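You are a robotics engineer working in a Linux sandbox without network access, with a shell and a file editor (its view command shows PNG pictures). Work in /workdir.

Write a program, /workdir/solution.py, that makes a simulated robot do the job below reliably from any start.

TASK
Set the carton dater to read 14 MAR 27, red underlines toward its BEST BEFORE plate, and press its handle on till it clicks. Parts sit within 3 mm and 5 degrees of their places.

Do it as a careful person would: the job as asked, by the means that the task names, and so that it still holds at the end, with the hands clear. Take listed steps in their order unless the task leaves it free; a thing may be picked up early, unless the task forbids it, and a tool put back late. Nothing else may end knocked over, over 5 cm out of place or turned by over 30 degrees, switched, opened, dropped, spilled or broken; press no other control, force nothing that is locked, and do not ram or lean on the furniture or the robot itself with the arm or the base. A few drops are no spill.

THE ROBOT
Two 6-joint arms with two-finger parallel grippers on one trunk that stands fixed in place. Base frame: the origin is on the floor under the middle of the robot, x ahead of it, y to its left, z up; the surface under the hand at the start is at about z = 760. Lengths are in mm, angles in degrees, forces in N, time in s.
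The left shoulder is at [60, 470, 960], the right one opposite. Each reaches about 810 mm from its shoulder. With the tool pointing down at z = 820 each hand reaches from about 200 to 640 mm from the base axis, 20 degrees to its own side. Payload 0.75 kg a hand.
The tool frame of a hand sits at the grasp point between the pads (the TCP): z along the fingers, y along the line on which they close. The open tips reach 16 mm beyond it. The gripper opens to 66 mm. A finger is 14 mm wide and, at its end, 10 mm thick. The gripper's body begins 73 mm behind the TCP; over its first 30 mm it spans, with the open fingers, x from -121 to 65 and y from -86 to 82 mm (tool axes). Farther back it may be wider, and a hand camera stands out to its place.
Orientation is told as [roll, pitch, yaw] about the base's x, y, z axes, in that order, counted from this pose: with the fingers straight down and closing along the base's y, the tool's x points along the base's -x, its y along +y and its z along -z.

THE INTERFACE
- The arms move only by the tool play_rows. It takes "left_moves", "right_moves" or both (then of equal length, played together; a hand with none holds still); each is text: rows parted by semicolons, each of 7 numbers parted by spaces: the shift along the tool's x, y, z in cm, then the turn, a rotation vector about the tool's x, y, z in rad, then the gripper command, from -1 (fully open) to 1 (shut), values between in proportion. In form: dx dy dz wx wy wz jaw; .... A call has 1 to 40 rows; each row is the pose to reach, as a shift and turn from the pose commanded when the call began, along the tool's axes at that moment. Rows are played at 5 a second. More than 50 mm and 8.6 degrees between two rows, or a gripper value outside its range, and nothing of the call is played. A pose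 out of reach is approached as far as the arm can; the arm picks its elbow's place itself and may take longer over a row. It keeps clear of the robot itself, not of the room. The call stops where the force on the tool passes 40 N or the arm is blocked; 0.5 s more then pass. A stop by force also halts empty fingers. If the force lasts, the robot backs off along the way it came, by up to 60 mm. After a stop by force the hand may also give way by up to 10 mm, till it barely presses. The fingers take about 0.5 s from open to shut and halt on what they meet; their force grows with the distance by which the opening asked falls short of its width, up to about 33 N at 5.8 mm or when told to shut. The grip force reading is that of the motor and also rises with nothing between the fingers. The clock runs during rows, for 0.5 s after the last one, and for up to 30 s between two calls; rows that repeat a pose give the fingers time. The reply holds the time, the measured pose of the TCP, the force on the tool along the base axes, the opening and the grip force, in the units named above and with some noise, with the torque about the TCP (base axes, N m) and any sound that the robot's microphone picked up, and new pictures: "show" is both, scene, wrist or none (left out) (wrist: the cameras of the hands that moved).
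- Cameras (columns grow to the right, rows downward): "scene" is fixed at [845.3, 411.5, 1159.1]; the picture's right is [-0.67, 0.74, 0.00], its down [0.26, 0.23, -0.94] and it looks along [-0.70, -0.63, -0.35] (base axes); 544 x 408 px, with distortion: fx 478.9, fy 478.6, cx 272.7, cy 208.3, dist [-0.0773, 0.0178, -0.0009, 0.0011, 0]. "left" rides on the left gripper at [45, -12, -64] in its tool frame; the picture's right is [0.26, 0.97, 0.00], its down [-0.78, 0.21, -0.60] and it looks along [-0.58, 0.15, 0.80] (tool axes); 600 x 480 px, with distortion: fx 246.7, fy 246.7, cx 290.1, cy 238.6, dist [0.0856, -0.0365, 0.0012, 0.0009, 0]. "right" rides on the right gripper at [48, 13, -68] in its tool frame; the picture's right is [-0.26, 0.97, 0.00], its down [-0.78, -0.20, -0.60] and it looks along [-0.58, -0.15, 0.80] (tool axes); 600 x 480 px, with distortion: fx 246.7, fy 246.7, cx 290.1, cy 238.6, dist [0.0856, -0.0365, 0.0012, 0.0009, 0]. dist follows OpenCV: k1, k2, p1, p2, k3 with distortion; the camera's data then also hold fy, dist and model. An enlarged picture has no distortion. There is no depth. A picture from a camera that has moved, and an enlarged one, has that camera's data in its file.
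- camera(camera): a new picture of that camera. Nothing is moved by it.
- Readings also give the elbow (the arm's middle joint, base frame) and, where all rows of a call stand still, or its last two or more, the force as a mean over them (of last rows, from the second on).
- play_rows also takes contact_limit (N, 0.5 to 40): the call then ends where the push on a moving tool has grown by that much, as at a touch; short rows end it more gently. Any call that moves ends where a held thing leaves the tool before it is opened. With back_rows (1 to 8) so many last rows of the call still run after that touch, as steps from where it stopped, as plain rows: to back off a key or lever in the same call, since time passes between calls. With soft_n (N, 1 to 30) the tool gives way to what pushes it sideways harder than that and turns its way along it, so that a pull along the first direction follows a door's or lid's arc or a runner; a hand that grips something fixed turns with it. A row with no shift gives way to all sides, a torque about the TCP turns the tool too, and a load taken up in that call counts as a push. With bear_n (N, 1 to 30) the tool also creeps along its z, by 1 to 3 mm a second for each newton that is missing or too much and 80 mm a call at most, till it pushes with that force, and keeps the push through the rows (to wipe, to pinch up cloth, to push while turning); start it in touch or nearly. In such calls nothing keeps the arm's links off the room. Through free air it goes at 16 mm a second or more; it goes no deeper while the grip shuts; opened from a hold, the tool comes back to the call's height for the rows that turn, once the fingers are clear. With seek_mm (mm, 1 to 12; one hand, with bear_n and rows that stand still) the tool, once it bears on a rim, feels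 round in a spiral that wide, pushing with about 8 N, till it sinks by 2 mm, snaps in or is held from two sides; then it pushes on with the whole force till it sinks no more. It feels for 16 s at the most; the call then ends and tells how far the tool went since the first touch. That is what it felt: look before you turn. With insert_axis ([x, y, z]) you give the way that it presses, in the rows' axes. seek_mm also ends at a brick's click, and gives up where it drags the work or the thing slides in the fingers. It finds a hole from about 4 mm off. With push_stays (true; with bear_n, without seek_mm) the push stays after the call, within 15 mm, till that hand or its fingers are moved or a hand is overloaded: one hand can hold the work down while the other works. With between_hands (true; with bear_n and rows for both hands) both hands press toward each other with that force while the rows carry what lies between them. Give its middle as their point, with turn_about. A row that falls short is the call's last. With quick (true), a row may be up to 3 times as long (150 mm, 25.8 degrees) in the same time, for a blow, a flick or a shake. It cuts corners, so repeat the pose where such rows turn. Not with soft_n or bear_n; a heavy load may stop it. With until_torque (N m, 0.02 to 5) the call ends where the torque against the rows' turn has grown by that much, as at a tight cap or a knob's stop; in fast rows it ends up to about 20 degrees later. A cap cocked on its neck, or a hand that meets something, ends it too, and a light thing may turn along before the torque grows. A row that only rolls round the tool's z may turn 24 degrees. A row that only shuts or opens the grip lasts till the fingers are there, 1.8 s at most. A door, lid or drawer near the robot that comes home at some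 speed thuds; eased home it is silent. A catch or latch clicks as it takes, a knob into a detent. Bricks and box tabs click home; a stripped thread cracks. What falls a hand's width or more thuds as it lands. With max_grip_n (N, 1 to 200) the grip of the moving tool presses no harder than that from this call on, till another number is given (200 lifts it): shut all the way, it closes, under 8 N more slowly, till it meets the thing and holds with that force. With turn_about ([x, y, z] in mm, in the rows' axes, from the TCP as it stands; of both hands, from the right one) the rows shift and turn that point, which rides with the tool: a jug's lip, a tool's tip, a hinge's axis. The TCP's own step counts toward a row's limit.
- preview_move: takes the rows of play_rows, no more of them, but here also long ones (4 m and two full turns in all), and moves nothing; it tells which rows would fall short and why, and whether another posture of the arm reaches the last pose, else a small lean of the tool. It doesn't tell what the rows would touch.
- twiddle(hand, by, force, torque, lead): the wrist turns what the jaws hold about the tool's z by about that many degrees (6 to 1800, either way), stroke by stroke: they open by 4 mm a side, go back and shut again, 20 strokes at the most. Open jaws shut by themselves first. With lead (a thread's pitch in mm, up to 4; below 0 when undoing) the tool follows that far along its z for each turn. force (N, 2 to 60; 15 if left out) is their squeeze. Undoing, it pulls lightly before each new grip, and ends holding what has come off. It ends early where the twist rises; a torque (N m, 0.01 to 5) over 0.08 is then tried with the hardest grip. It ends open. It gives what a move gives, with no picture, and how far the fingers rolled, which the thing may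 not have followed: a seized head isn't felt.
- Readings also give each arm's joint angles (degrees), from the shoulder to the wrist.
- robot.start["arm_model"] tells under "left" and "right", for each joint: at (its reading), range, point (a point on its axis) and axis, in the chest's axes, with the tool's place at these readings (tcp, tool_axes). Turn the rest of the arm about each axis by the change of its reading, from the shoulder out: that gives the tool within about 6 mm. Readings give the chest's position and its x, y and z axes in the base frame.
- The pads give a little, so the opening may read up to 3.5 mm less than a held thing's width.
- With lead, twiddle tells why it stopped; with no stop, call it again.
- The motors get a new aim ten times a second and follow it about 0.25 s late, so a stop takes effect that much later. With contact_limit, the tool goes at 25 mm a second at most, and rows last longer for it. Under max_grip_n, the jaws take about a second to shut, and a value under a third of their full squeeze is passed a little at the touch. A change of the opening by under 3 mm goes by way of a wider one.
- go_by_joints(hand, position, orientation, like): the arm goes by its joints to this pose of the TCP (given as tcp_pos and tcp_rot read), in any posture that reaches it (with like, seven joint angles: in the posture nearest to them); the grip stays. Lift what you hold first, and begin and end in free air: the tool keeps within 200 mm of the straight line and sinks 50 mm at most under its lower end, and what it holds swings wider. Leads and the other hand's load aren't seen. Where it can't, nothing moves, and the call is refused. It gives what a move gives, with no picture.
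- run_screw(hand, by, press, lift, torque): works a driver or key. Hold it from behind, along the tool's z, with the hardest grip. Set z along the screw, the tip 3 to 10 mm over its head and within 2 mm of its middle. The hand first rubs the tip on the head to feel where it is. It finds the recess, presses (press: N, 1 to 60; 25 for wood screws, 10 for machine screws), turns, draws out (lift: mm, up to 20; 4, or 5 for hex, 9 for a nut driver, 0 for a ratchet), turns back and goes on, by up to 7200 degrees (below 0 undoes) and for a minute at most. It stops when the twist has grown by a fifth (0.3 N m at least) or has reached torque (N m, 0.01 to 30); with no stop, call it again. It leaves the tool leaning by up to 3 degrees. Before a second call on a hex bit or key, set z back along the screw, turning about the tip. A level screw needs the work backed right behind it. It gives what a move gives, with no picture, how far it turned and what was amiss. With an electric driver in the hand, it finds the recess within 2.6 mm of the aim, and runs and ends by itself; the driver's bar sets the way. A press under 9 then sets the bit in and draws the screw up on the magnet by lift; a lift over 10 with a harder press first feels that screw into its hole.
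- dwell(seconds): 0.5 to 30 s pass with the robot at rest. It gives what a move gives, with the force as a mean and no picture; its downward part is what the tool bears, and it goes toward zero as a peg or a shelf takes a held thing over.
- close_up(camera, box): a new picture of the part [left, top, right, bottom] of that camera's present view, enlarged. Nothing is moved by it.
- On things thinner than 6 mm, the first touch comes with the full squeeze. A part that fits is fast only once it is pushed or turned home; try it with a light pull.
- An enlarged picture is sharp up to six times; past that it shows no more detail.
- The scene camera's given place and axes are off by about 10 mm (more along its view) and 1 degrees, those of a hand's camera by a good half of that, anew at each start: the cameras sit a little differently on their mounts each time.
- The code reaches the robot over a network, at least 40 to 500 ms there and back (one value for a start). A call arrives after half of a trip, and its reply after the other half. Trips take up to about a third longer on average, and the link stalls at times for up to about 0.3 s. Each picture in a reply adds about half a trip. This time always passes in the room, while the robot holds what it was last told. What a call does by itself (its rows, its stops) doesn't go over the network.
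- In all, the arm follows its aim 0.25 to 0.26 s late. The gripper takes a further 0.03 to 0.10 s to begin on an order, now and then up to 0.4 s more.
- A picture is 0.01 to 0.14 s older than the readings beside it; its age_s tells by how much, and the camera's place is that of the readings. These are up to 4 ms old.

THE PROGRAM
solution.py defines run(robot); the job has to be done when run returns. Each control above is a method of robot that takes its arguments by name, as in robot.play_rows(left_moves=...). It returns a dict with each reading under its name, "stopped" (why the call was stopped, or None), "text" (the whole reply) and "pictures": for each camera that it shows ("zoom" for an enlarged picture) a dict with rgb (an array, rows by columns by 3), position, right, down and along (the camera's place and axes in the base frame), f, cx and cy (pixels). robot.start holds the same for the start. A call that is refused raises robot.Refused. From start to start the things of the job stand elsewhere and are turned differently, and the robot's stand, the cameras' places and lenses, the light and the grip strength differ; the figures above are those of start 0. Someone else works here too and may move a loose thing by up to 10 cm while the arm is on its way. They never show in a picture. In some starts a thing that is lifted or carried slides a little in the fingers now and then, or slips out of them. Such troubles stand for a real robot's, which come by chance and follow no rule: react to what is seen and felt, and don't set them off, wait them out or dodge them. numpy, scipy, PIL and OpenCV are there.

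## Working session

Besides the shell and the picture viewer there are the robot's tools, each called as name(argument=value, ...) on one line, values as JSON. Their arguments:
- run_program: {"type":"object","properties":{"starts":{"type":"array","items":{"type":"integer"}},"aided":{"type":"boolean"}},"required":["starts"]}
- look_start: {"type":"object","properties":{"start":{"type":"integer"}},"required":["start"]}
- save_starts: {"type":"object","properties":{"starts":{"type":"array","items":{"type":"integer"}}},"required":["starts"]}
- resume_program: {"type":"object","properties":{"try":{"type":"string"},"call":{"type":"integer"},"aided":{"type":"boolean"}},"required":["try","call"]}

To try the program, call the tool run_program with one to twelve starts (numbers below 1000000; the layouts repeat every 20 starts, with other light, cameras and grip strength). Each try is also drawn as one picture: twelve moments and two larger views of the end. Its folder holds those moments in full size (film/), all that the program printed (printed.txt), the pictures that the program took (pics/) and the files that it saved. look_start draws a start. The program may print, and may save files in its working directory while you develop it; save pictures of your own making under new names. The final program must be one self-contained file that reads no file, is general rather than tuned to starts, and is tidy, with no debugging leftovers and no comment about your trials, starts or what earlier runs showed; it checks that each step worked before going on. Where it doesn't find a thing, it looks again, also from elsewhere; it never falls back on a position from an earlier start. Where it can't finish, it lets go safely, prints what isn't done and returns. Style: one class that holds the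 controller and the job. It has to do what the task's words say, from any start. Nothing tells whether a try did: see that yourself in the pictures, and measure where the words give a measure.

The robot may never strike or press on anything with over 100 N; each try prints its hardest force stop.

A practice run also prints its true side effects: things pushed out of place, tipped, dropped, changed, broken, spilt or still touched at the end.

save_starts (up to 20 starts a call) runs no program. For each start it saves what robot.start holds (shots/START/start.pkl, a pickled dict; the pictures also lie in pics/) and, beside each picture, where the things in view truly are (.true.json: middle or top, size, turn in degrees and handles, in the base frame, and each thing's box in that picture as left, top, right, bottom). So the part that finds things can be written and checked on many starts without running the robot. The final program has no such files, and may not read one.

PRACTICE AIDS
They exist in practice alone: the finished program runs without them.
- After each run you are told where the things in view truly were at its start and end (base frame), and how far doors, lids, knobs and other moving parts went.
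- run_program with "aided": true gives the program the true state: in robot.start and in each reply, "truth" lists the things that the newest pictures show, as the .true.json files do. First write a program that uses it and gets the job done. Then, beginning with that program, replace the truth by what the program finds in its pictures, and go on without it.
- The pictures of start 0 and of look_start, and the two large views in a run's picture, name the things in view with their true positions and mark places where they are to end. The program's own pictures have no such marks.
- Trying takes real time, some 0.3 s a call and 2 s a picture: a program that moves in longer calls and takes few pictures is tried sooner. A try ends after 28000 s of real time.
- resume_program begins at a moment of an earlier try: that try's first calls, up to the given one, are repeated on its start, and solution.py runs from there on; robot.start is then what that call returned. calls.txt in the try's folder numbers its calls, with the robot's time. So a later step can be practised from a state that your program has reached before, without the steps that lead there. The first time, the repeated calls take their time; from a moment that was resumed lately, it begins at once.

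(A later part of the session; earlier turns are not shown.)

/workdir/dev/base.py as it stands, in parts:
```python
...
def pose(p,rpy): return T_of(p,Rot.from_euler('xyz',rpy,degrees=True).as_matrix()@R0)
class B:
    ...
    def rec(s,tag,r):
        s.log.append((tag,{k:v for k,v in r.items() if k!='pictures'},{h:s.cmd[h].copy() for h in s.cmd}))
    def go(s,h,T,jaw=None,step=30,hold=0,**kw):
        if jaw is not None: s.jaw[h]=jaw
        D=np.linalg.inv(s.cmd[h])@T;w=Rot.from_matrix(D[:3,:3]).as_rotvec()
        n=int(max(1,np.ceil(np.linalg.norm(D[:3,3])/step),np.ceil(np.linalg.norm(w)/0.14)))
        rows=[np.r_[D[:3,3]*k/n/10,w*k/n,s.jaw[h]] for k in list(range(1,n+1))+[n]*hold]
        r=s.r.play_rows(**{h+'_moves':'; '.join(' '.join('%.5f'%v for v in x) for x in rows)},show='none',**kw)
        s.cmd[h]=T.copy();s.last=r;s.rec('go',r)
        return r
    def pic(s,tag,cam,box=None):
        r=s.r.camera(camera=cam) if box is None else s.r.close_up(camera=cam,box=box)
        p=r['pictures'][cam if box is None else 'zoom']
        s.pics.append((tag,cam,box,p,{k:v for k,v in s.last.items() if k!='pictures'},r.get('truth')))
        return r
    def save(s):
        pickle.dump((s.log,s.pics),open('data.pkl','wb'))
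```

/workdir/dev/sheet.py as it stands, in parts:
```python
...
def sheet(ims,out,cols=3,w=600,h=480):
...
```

View /workdir/dev/a.png

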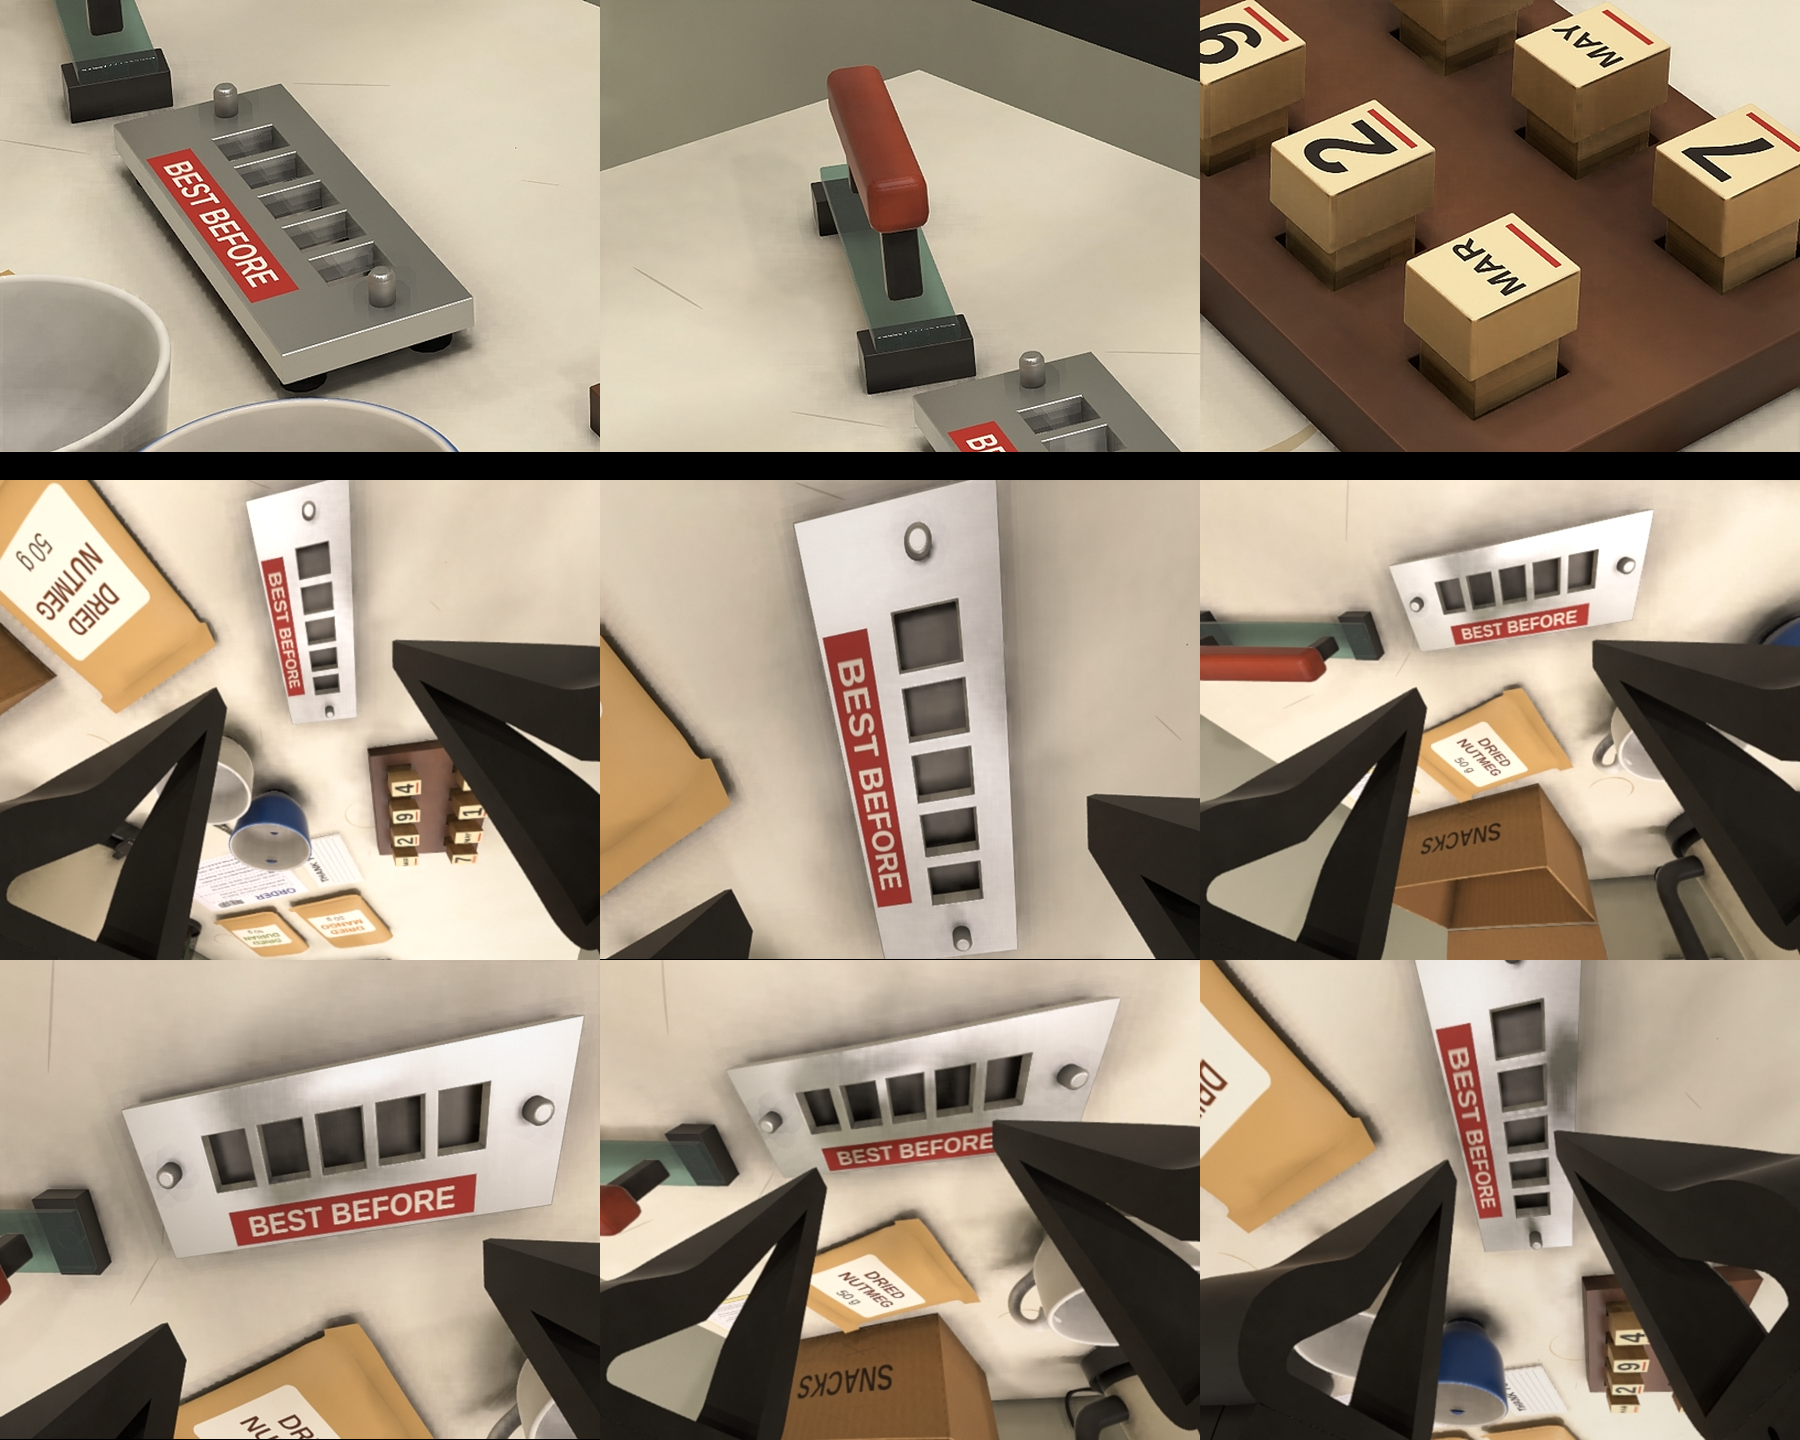

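View /workdir/dev/b.png

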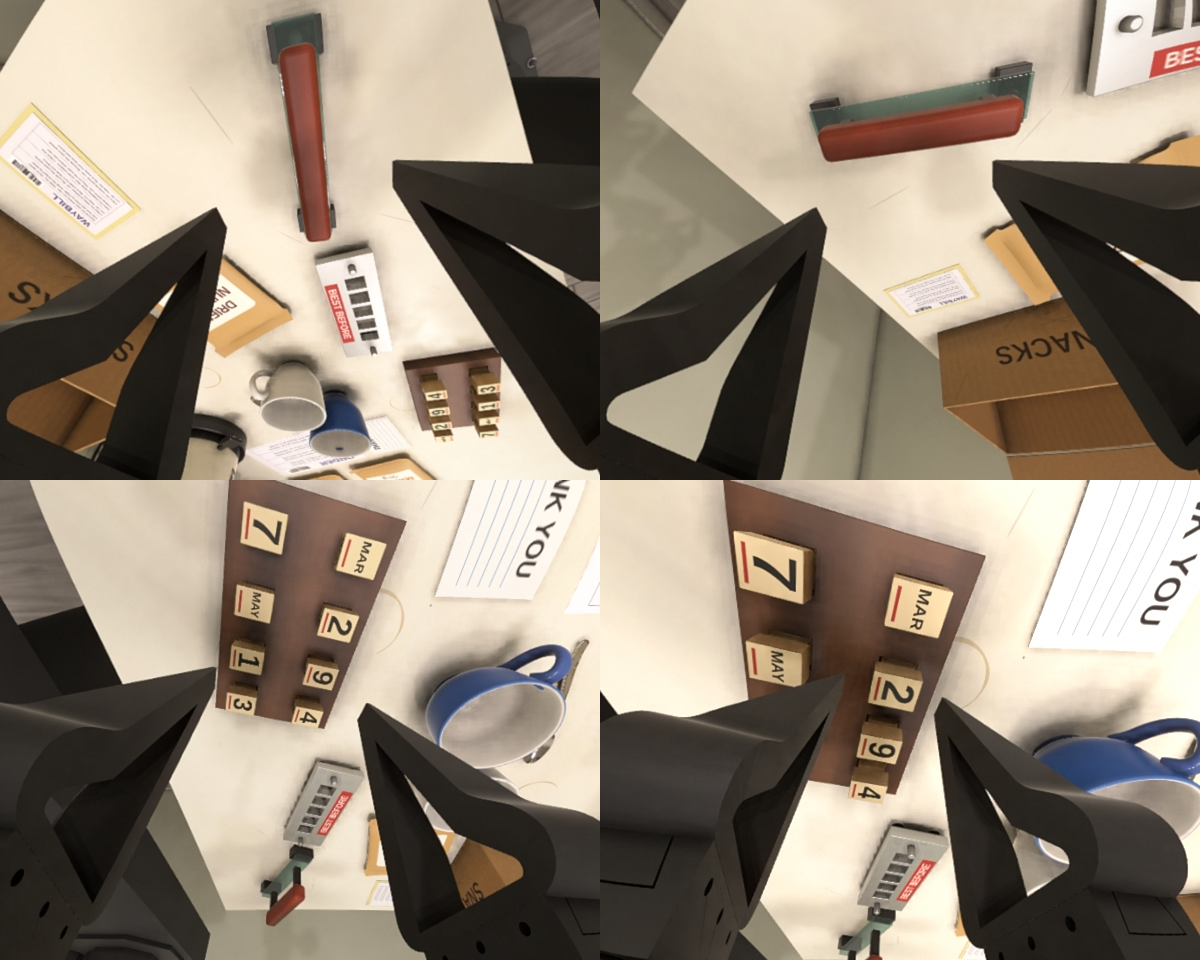

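```bash
cd /workdir; cat > dev/geo1.py <<'E'
import pickle,cv2,numpy as np
log,pics=pickle.load(open('runs/003_start0/data.pkl','rb'))
p=pics[6][3];im=p['rgb'];print(pics[6][:3],p['f'],p['cx'],p['cy'])
g=cv2.cvtColor(im,cv2.COLOR_RGB2GRAY).astype(np.float32)
src=np.float32([[123,149],[583,56],[551,244],[175,297]])
dst=np.float32([[-80,30],[80,30],[80,-30],[-80,-30]])
from scipy.ndimage import map_coordinates
def refine(a,b):
    d=(b-a)/np.linalg.norm(b-a);n=np.array([-d[1],d[0]]);P=[]
    for t in np.linspace(.05,.95,40):
        c=a+(b-a)*t;s=np.arange(-3,3.01,.1);Q=c+s[:,None]*n
        v=np.stack([map_coordinates(im[...,k].astype(float),[Q[:,1],Q[:,0]],order=3) for k in range(3)],1)
        gr=np.linalg.norm(np.gradient(v,axis=0),axis=1);P.append(Q[gr.argmax()])
    vx,vy,x,y=cv2.fitLine(np.float32(P),cv2.DIST_HUBER,.3,.01,.01).ravel()
    return np.cross([x,y,1],[x+vx,y+vy,1])
L=[refine(src[k],src[(k+1)%4]) for k in range(4)]
C=np.array([np.cross(L[k-1],L[k]) for k in range(4)]);C=C[:,:2]/C[:,2:];print(C)
K=np.array([[p['f'],0,p['cx']],[0,p['f'],p['cy']],[0,0,1]])
ok,rv,tv=cv2.solvePnP(np.c_[dst,np.zeros(4)],C,K,None,flags=cv2.SOLVEPNP_IPPE)
print(cv2.projectPoints(np.c_[dst,np.zeros(4)],rv,tv,K,None)[0][:,0]-C,tv.ravel())
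R=cv2.Rodrigues(rv)[0];Rc=np.c_[p['right'],p['down'],p['along']];print(Rc@R,Rc@tv.ravel()+p['position'])
H=cv2.getPerspectiveTransform(np.float32(C),np.float32(dst*[10,-10]+[850,350]))
o=cv2.warpPerspective(im[...,::-1],H,(1700,700),flags=cv2.INTER_CUBIC)
for x in range(-80,81,10): cv2.line(o,(850+x*10,0),(850+x*10,30),(255,0,0));cv2.putText(o,str(x),(835+x*10,45),0,.5,(255,0,0))
for y in range(-30,31,10): cv2.line(o,(0,350-y*10),(30,350-y*10),(255,0,0));cv2.putText(o,str(y),(30,355-y*10),0,.5,(255,0,0))
cv2.imwrite('dev/a.png',o)
og=cv2.cvtColor(o,cv2.COLOR_BGR2GRAY).astype(float)
from scipy.signal import find_peaks
def pk(v,f,h=1.5):
    d=np.gradient(v);i=find_peaks(abs(d),height=h,distance=5)[0];print([(round(f(k),1),round(d[k])) for k in i])
pk(og[230:330].mean(0),lambda k:(k-850)/10)
pk(og[:,830:870].mean(1),lambda k:(350-k)/10)
pk(og[:,1250:1280].mean(1),lambda k:(350-k)/10)
pk(og[450:465].mean(0),lambda k:(k-850)/10)
E
python3 dev/geo1.py
```

```text
('frame', 'right', [120, 0, 460, 270]) 449.3 300.6 419.0
[[121.14514517 150.01298884]
 [583.43357984  55.25761275]
 [550.96049152 240.83659791]
 [174.64886872 294.79594425]]
[[-3.07659937  0.02619564]
 [ 3.83628684  0.21200242]
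 [-3.51629925 -0.13267283]
 [ 2.94703397 -0.04824848]] [ 16.74875994 -85.87672555 174.34977314]
[[ 0.39098191 -0.91290231  0.11731547]
 [ 0.91884473  0.37980722 -0.10694591]
 [ 0.05310116  0.14957811  0.98732007]] [ 424.5829194  -111.41828742  778.68770952]
[(np.float64(-81.3), 5), (np.float64(-80.7), 2), (np.float64(-80.1), 14), (np.float64(-75.8), -3), (np.float64(-74.8), 2), (np.float64(-69.2), -5), (np.float64(-64.6), 7), (np.float64(-62.9), 2), (np.float64(-53.6), 4), (np.float64(-52.8), -18), (np.float64(-49.9), -11), (np.float64(-46.0), 2), (np.float64(-45.3), 2), (np.float64(-35.4), 10), (np.float64(-31.3), 4), (np.float64(-30.6), -13), (np.float64(-28.8), -6), (np.float64(-14.2), -2), (np.float64(-13.4), 14), (np.float64(-9.3), 2), (np.float64(-8.5), -12), (np.float64(-7.6), -8), (np.float64(7.7), -2), (np.float64(8.5), 14), (np.float64(9.1), 10), (np.float64(9.9), -2), (np.float64(12.8), 3), (np.float64(13.6), -17), (np.float64(24.8), -2), (np.float64(28.8), -3), (np.float64(29.4), 13), (np.float64(31.2), 17), (np.float64(31.8), -2), (np.float64(32.5), 2), (np.float64(34.9), 3), (np.float64(35.7), -20), (np.float64(36.4), 2), (np.float64(45.4), -2), (np.float64(46.1), -3), (np.float64(46.8), -2), (np.float64(47.3), -2), (np.float64(49.8), -2), (np.float64(50.5), 16), (np.float64(53.2), 23), (np.float64(53.9), -2), (np.float64(63.5), -3), (np.float64(64.7), -7), (np.float64(69.5), 5), (np.float64(70.6), 2), (np.float64(71.2), 2), (np.float64(74.5), -2), (np.float64(75.7), 4), (np.float64(79.4), 2), (np.float64(80.0), -18), (np.float64(80.6), 4)]
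[(np.float64(32.1), -2), (np.float64(31.6), -6), (np.float64(31.0), 6), (np.float64(30.0), 26), (np.float64(29.4), -2), (np.float64(17.3), 2), (np.float64(16.7), -19), (np.float64(-2.9), 12), (np.float64(-5.7), 8), (np.float64(-13.7), 3), (np.float64(-14.5), -18), (np.float64(-18.1), 7), (np.float64(-19.4), -2), (np.float64(-21.0), 2), (np.float64(-21.6), -3), (np.float64(-22.2), 5), (np.float64(-22.9), -3), (np.float64(-25.0), 3), (np.float64(-26.4), -9), (np.float64(-29.9), 15), (np.float64(-31.4), -8), (np.float64(-32.1), 3)]
[(np.float64(32.1), -3), (np.float64(31.6), -6), (np.float64(31.0), 8), (np.float64(30.0), 26), (np.float64(17.3), 2), (np.float64(16.7), -27), (np.float64(16.0), 2), (np.float64(-1.0), -2), (np.float64(-1.6), -2), (np.float64(-2.1), -3), (np.float64(-2.9), 12), (np.float64(-5.0), -2), (np.float64(-5.7), 20), (np.float64(-6.3), -4), (np.float64(-14.4), -20), (np.float64(-15.2), 2), (np.float64(-16.9), -2), (np.float64(-17.8), 18), (np.float64(-19.2), -18), (np.float64(-20.1), 2), (np.float64(-21.4), 14), (np.float64(-22.9), -14), (np.float64(-25.0), 18), (np.float64(-26.5), -18), (np.float64(-27.3), 2), (np.float64(-29.0), -2), (np.float64(-29.8), 16), (np.float64(-31.2), -8), (np.float64(-31.9), 3)]
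[(np.float64(-81.8), -3), (np.float64(-80.9), 2), (np.float64(-80.0), 33), (np.float64(-79.4), 16), (np.float64(-78.8), 11), (np.float64(79.5), 2), (np.float64(80.0), -15), (np.float64(80.6), 5)]
```

View /workdir/dev/a.png

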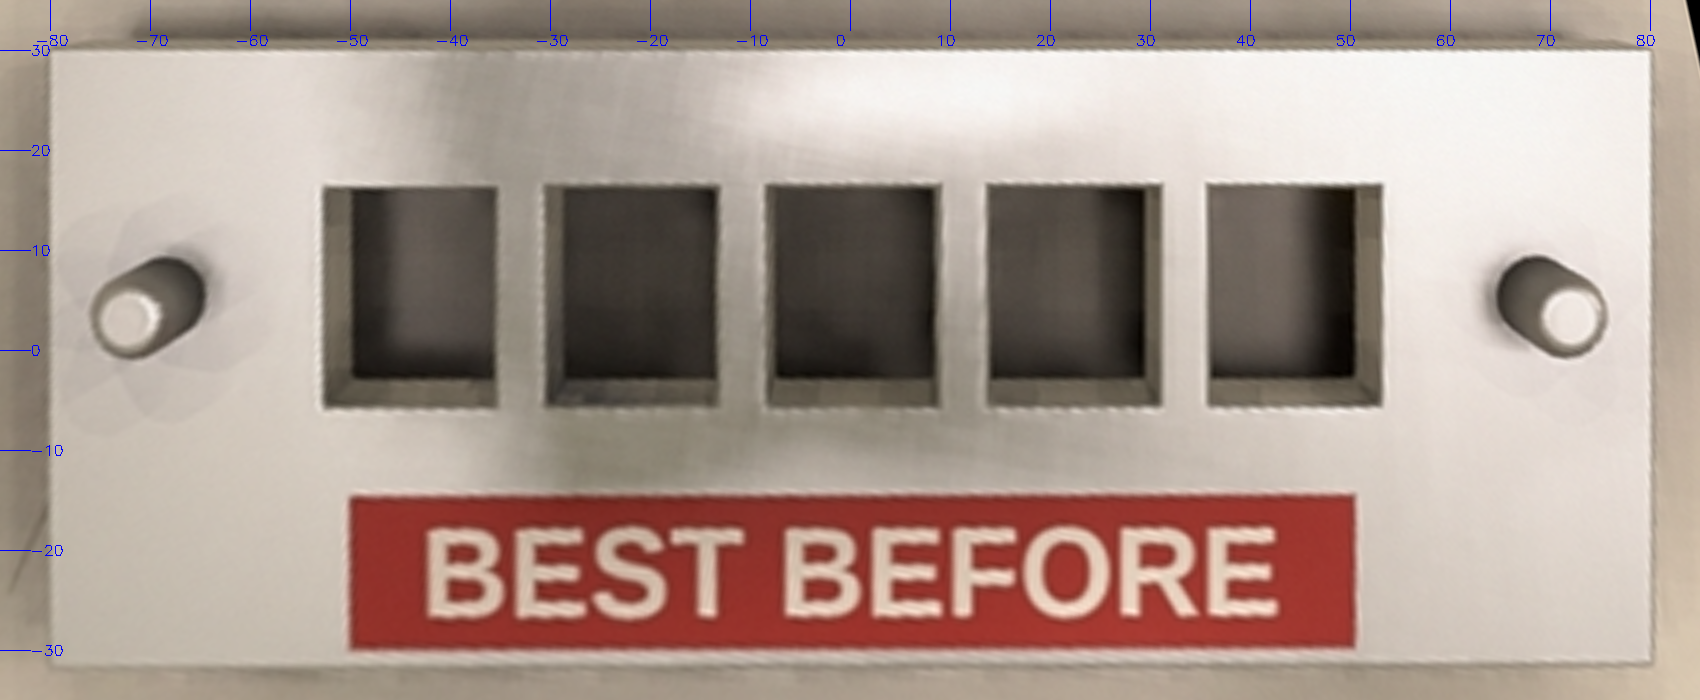

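```bash
cd /workdir; sed -i 's/\[551,244\],\[175,297\]/[551,245.5],[175,298]/; s/np.arange(-3,3.01,.1)/np.arange(-1.8,1.81,.1)/; s/(round(f(k),1),round(d\[k\]))/(float(round(f(k),1)),round(d[k]))/; s/h=1.5/h=7/' dev/geo1.py; python3 dev/geo1.py
python3 - <<'E'
import cv2
im=cv2.imread('/workdir/runs/003_start0/pics/003_zoom.png')
a=cv2.resize(im[170:400,160:390],None,fx=4,fy=4,interpolation=cv2.INTER_CUBIC)
im=cv2.imread('/workdir/runs/003_start0/pics/001_zoom.png')
b=cv2.resize(im[150:380,220:450],None,fx=4,fy=4,interpolation=cv2.INTER_CUBIC)
import numpy as np
cv2.imwrite('/workdir/dev/a.png',np.hstack([a,b]))
E
```

```text
('frame', 'right', [120, 0, 460, 270]) 449.3 300.6 419.0
[[121.16755317 150.0443262 ]
 [583.44995626  55.26203224]
 [550.40276208 243.64037776]
 [175.72548427 297.78956838]]
[[-1.03466457 -0.31418078]
 [ 1.08001789  0.45986287]
 [-0.98501677 -0.29600876]
 [ 0.95917235  0.19670198]] [ 16.86708936 -85.54929067 174.36814851]
[[ 0.39048666 -0.91903917  0.05392195]
 [ 0.91920043  0.38602602 -0.07759556]
 [ 0.05052531  0.07983418  0.99552396]] [ 424.878659   -111.46505882  778.86634239]
[(-80.1, 13), (-53.0, -18), (-50.0, -11), (-35.6, 10), (-30.8, -13), (-13.6, 14), (-8.7, -12), (-7.8, -8), (8.2, 14), (13.4, -17), (29.2, 13), (31.0, 17), (35.5, -20), (50.3, 16), (53.1, 23), (64.7, -7), (80.0, -18)]
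[(30.0, 27), (16.9, -19), (-2.2, 12), (-4.9, 8), (-13.5, -18), (-17.1, 7), (-25.2, -8), (-28.6, 15), (-30.0, -8)]
[(31.0, 8), (30.0, 26), (16.9, -27), (-2.2, 12), (-5.0, 20), (-13.5, -19), (-16.8, 17), (-18.2, -17), (-20.4, 13), (-21.8, -13), (-23.9, 17), (-25.3, -17), (-28.6, 16), (-30.0, -9)]
[(-80.0, 33), (-79.4, 17), (-78.8, 11), (80.0, -15)]
```

View /workdir/dev/a.png

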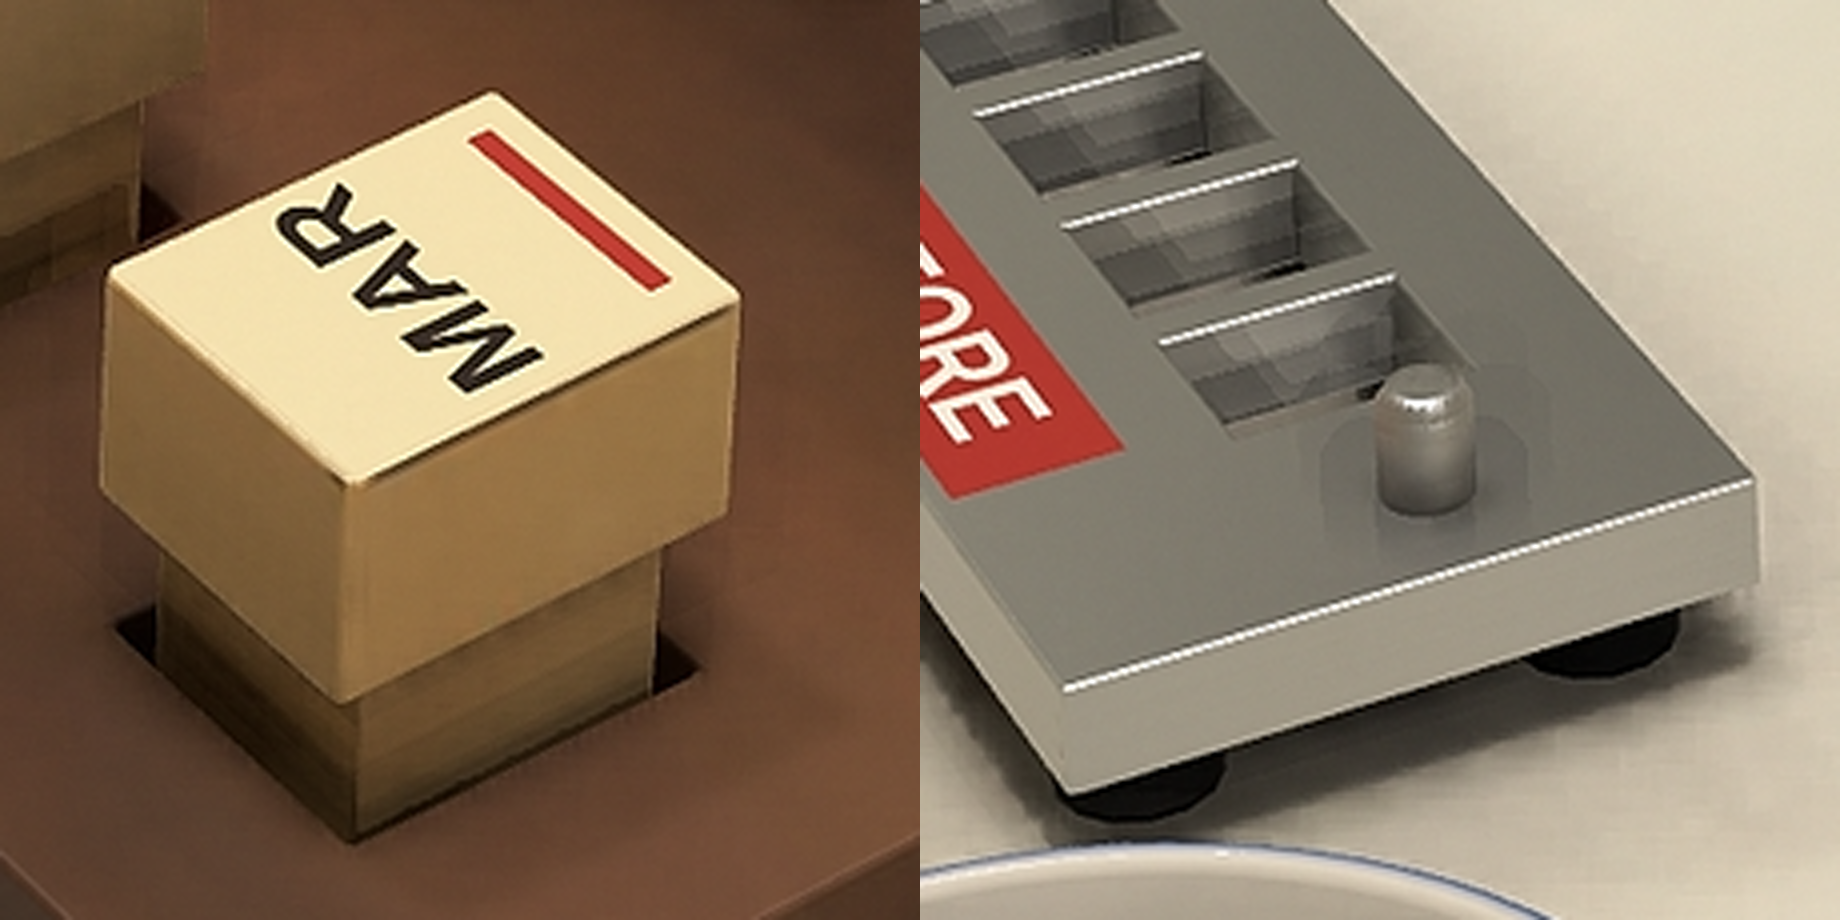

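```bash
cd /workdir; cat > dev/vis.py <<'E'
import numpy as np, cv2
from scipy.spatial.transform import Rotation as Rot
def T_of(p,R=np.eye(3)):
    T=np.eye(4);T[:3,:3]=R;T[:3,3]=p;return T
def inv(T): return T_of(-T[:3,:3].T@T[:3,3],T[:3,:3].T)
def flat(x,y,z,yaw): return T_of([x,y,z],Rot.from_euler('z',yaw,degrees=True).as_matrix())
def app(T,P): return np.asarray(P,float)@T[:3,:3].T+T[:3,3]
def vec(T): return np.r_[T[:3,3],Rot.from_matrix(T[:3,:3]).as_rotvec(degrees=True)]
class View:
    def __init__(s,p):
        s.K=np.array([[p['f'],0,p['cx']],[0,p.get('fy',p['f']),p['cy']],[0,0,1.]])
        im=p['rgb']
        if 'dist' in p:
            m=cv2.initUndistortRectifyMap(s.K,np.array(p['dist']),None,s.K,im.shape[1::-1],cv2.CV_32FC1)
            im=cv2.remap(im,*m,cv2.INTER_CUBIC)
        s.rgb=im;s.im=im.astype(np.float32)
        U,_,V=np.linalg.svd(np.c_[p['right'],p['down'],p['along']])
        s.T=T_of(p['position'],U@V);s.f=p['f']
    def pix(s,Pc): return Pc[...,:2]/Pc[...,2:]*s.K[[0,1],[0,1]]+s.K[:2,2]
    def proj(s,P): return s.pix(app(inv(s.T),P))
    def back(s,uv,z):
        d=np.c_[(np.atleast_2d(uv)-s.K[:2,2])/s.K[[0,1],[0,1]],np.ones(len(np.atleast_2d(uv)))]@s.T[:3,:3].T
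        return s.T[:3,3]+d*((z-s.T[2,3])/d[:,2:])
LUM=(.33,.34,.33);RED=(-.3,.7,.3)
def seg(a,b,out,ch,step=2.,trim=1.):
    a,b=np.array(a,float),np.array(b,float);L=np.linalg.norm(b-a);d=(b-a)/L
    t=np.linspace(trim,L-trim,max(2,int(L/step)))
    return np.c_[a+t[:,None]*d,np.tile(np.r_[d,out,ch],(len(t),1))]
def rect(x0,x1,y0,y1,z,ch,step=2.):
    return np.vstack([seg((x0,y0,z),(x1,y0,z),(0,-1,0),ch,step),seg((x0,y1,z),(x1,y1,z),(0,1,0),ch,step),seg((x0,y0,z),(x0,y1,z),(-1,0,0),ch,step),seg((x1,y0,z),(x1,y1,z),(1,0,0),ch,step)])
def search(v,Tc,M,r,thr=4.):
    Pc=app(Tc,M[:,:3]);u=v.pix(Pc);t=v.pix(app(Tc,M[:,:3]+.1*M[:,3:6]))-u;t/=np.linalg.norm(t,axis=1)[:,None]
    n=np.c_[-t[:,1],t[:,0]];n*=np.sign(((v.pix(app(Tc,M[:,:3]+.1*M[:,6:9]))-u)*n).sum(1))[:,None]
    s=np.arange(-r-2,r+2.01,.5)
    pr=0
    for k in(-1,0,1):
        Q=(u[:,None]+k*t[:,None]+s[None,:,None]*n[:,None]).astype(np.float32)
        pr=pr+cv2.remap(v.im,Q[...,0],Q[...,1],cv2.INTER_LINEAR,borderMode=cv2.BORDER_REPLICATE)/3
    g=(pr*M[:,None,9:12]).sum(2);g=(g[:,4:]+g[:,3:-1]-g[:,1:-3]-g[:,:-4])/3;s=s[2:-2]
    pk=(g[:,1:-1]>=g[:,:-2])&(g[:,1:-1]>g[:,2:])&(g[:,1:-1]>thr)
    sc=np.where(pk,np.sqrt(abs(g[:,1:-1]))*np.exp(-.5*(s[1:-1]/r)**2),0);i=sc.argmax(1)+1;k=np.arange(len(i))
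    a,b,c=g[k,i-1],g[k,i],g[k,i+1];d=s[i]+.25*(a-c)/np.minimum(a-2*b+c,-1e-6)
    h,w=v.im.shape[:2];ins=(u[:,0]>3)&(u[:,1]>3)&(u[:,0]<w-4)&(u[:,1]<h-4)&(Pc[:,2]>5)
    return u,n,np.clip(d,-r-1,r+1),(sc.max(1)>0)&ins,ins
def track(v,T,M,ranges=(12,8,5,3,2,2),sig=(10,10,10,5,5,5)):
    Tc=inv(v.T)@T;T0=Tc.copy();W=np.diag(1/np.r_[sig[:3],np.radians(sig[3:])]**2)
    for r in ranges:
        u,n,d,ok,ins=search(v,Tc,M,r);goal=(u*n).sum(1)+d
        for it in range(4):
            Pc=app(Tc,M[:,:3]);e=goal-(v.pix(Pc)*n).sum(1)
            g=np.c_[n,-(n*Pc[:,:2]).sum(1)/Pc[:,2]]*(v.f/Pc[:,2:])@Tc[:3,:3]
            J=np.c_[g,np.cross(M[:,:3],g)];c=max(.4,r*.6/(1+it));w=ok/(1+(e/c)**2)**2
            x=vec(inv(T0)@Tc);x[3:]=np.radians(x[3:])
            dx=np.linalg.solve(J.T@(J*w[:,None])+W,J.T@(w*e)-W@x)
            Tc=Tc@T_of(dx[:3],Rot.from_rotvec(dx[3:]).as_matrix())
    good=ok&(abs(e)<1)
    return v.T@Tc,dict(good=good,ins=ins,e=e,u=u,n=n,rms=np.sqrt((e[good]**2).mean()) if good.any() else 9)
def draw(v,T,M,info=None,k=1):
    im=cv2.resize(v.rgb[...,::-1],None,fx=k,fy=k,interpolation=cv2.INTER_CUBIC);U=v.proj(app(T,M[:,:3]))
    for j,u in enumerate(U):
        if abs(u).max()<5000: cv2.circle(im,tuple(np.round(((u+.5)*k-.5)*16).astype(int)),16,(0,255,0) if info is None or info['good'][j] else (255,0,255),-1,cv2.LINE_AA,4)
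    return im
FRAME=np.vstack([rect(x-8.7,x+8.7,-4.8,16.8,0,LUM) for x in(-44,-22,0,22,44)]+[rect(-50,50,-28.5,-13.5,.1,RED)])
def find_frame(v):
    r,g,b=v.im.transpose(2,0,1);m=((r>1.5*g)&(r>1.5*b)&(r>70)).astype(np.uint8)
    m=cv2.morphologyEx(m,cv2.MORPH_CLOSE,np.ones((5,5)));best=None
    for c in cv2.findContours(m,0,1)[0]:
        if len(c)<60: continue
        P=v.back(c[:,0].astype(float),778)[:,:2];(x,y),(w,h),a=cv2.minAreaRect(P.astype(np.float32))
        if w<h:w,h,a=h,w,a+90
        if not(60<w<130 and 8<h<30):continue
        for yaw in(a,a+180):
            T,i=track(v,flat(x,y,778,yaw)@T_of([0,21,0]),FRAME)
            if best is None or i['good'].sum()>best[1]['good'].sum():best=T,i
    return best
E
cat > dev/t1.py <<'E'
import pickle;from vis import *;from sheet import sheet
np.set_printoptions(precision=2,suppress=True,linewidth=200)
log,pics=pickle.load(open('../runs/003_start0/data.pkl','rb'));L=[]
for p in pics[3:9]:
    v=View(p[3]);T,i=find_frame(v);print(vec(T),i['good'].sum(),i['ins'].sum(),i['rms']);L.append(draw(v,T,FRAME,i))
sheet(L,'a.png')
E
cd dev; python3 t1.py
```

```text
[ 418.45 -115.5   778.67    8.43   -0.4    67.26] 294 294 0.19962650909195997
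[ 418.32 -115.28  779.04    7.71   -1.4    67.31] 273 294 0.3083974514081438
[ 424.38 -111.86  779.34    7.     -0.39   67.31] 294 294 0.184891597159444
[ 424.45 -111.75  779.87    6.47   -0.65   67.3 ] 290 294 0.25887004770658323
[ 426.23 -117.07  779.33    5.5    -0.96   66.51] 281 294 0.333213632791641
[ 420.07 -121.62  779.16    6.68   -0.65   66.45] 285 294 0.25391226651170723
```

```bash
cd /workdir; cat dev/base.py > solution.py; cat >> solution.py <<'E'
def run(robot):
    b=B(robot)
    for j in(-1,-.6,-.2,.2,1):
        b.go('right',pose([380,-300,1000],[0,0,0]),jaw=j,hold=5);b.pic('fing','right',[150,80,450,320])
    P=np.array([430,-130,840.]);rp=[0,0,72]
    b.go('right',pose([430,-130,900],rp),jaw=-1)
    b.go('right',pose(P,rp),hold=3);b.pic('z','right',[170,0,470,240])
    for ax in range(3):
        for s in [1.5]*6+[-1.5]*12+[1.5]*6:
            P[ax]+=s;b.go('right',pose(P,rp),hold=1);b.pic('z','right',[170,0,470,240])
    for k in range(3):
        b.last=robot.dwell(seconds=3);b.rec('dwell',b.last);b.pic('z','right',[170,0,470,240])
    b.save()
E
```

```text
(no output)
```

run_program(starts=[0])

```text
start 0: the program ran to its end; ended at 136 s after 163 calls; force stops 0; side effects: none; picture: runs/004_start0/film.png
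truly, at the start (base frame, mm): dater frame middle [430.0, -130.0, 774.0], turned 72.0 degrees; digit seven block middle [388.0, 178.0, 781.0], turned -106.0 degrees; digit one block middle [365.0, 97.0, 781.0], turned -106.0 degrees; march block middle [448.0, 161.0, 781.0], turned -106.0 degrees; digit two block middle [436.0, 121.0, 781.0], turned -106.0 degrees; digit four block middle [414.0, 40.0, 781.0], turned -106.0 degrees; dater handle middle [373.0, -317.0, 794.0], turned -117.0 degrees; digit three block middle [354.0, 56.0, 781.0], turned -106.0 degrees; may block middle [377.0, 137.0, 781.0], turned -106.0 degrees; digit nine block middle [425.0, 80.0, 781.0], turned -106.0 degrees; type case middle [401.0, 109.0, 767.0], turned -106.0 degrees; sealed nutmeg pouch middle [575.0, -235.0, 767.0]; waybill sticker middle [575.0, -420.0, 761.0], turned -94.0 degrees; label backing card middle [575.0, -420.0, 760.0], turned -94.0 degrees; teacup middle [570.0, 50.0, 791.0], turned 60.0 degrees; teacup middle [580.0, -70.0, 791.0], turned -70.0 degrees
truly, at the end (base frame, mm): dater frame middle [430.0, -130.0, 774.0], turned 72.0 degrees; digit seven block middle [388.0, 178.0, 781.0], turned -106.0 degrees; digit one block middle [365.0, 97.0, 781.0], turned -106.0 degrees; march block middle [448.0, 161.0, 781.0], turned -106.0 degrees; digit two block middle [436.0, 121.0, 781.0], turned -106.0 degrees; digit four block middle [414.0, 40.0, 781.0], turned -106.0 degrees; dater handle middle [373.0, -317.0, 794.0], turned -117.0 degrees; teacup middle [580.0, -70.0, 791.0], turned -70.0 degrees; sealed nutmeg pouch middle [575.0, -235.0, 767.0]; digit three block middle [354.0, 56.0, 781.0], turned -106.0 degrees; digit nine block middle [425.0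, 80.0, 781.0], turned -106.0 degrees; teacup middle [570.0, 50.0, 791.0], turned 60.0 degrees; type case middle [401.0, 109.0, 767.0], turned -106.0 degrees; teaspoon middle [660.0, 20.0, 767.0], turned -85.0 degrees; may block middle [377.0, 137.0, 781.0], turned -106.0 degrees; waybill sticker middle [575.0, -420.0, 761.0], turned -94.0 degrees
```

```bash
ls /workdir/runs
```

```text
002_start1
003_start0
004_start0
```

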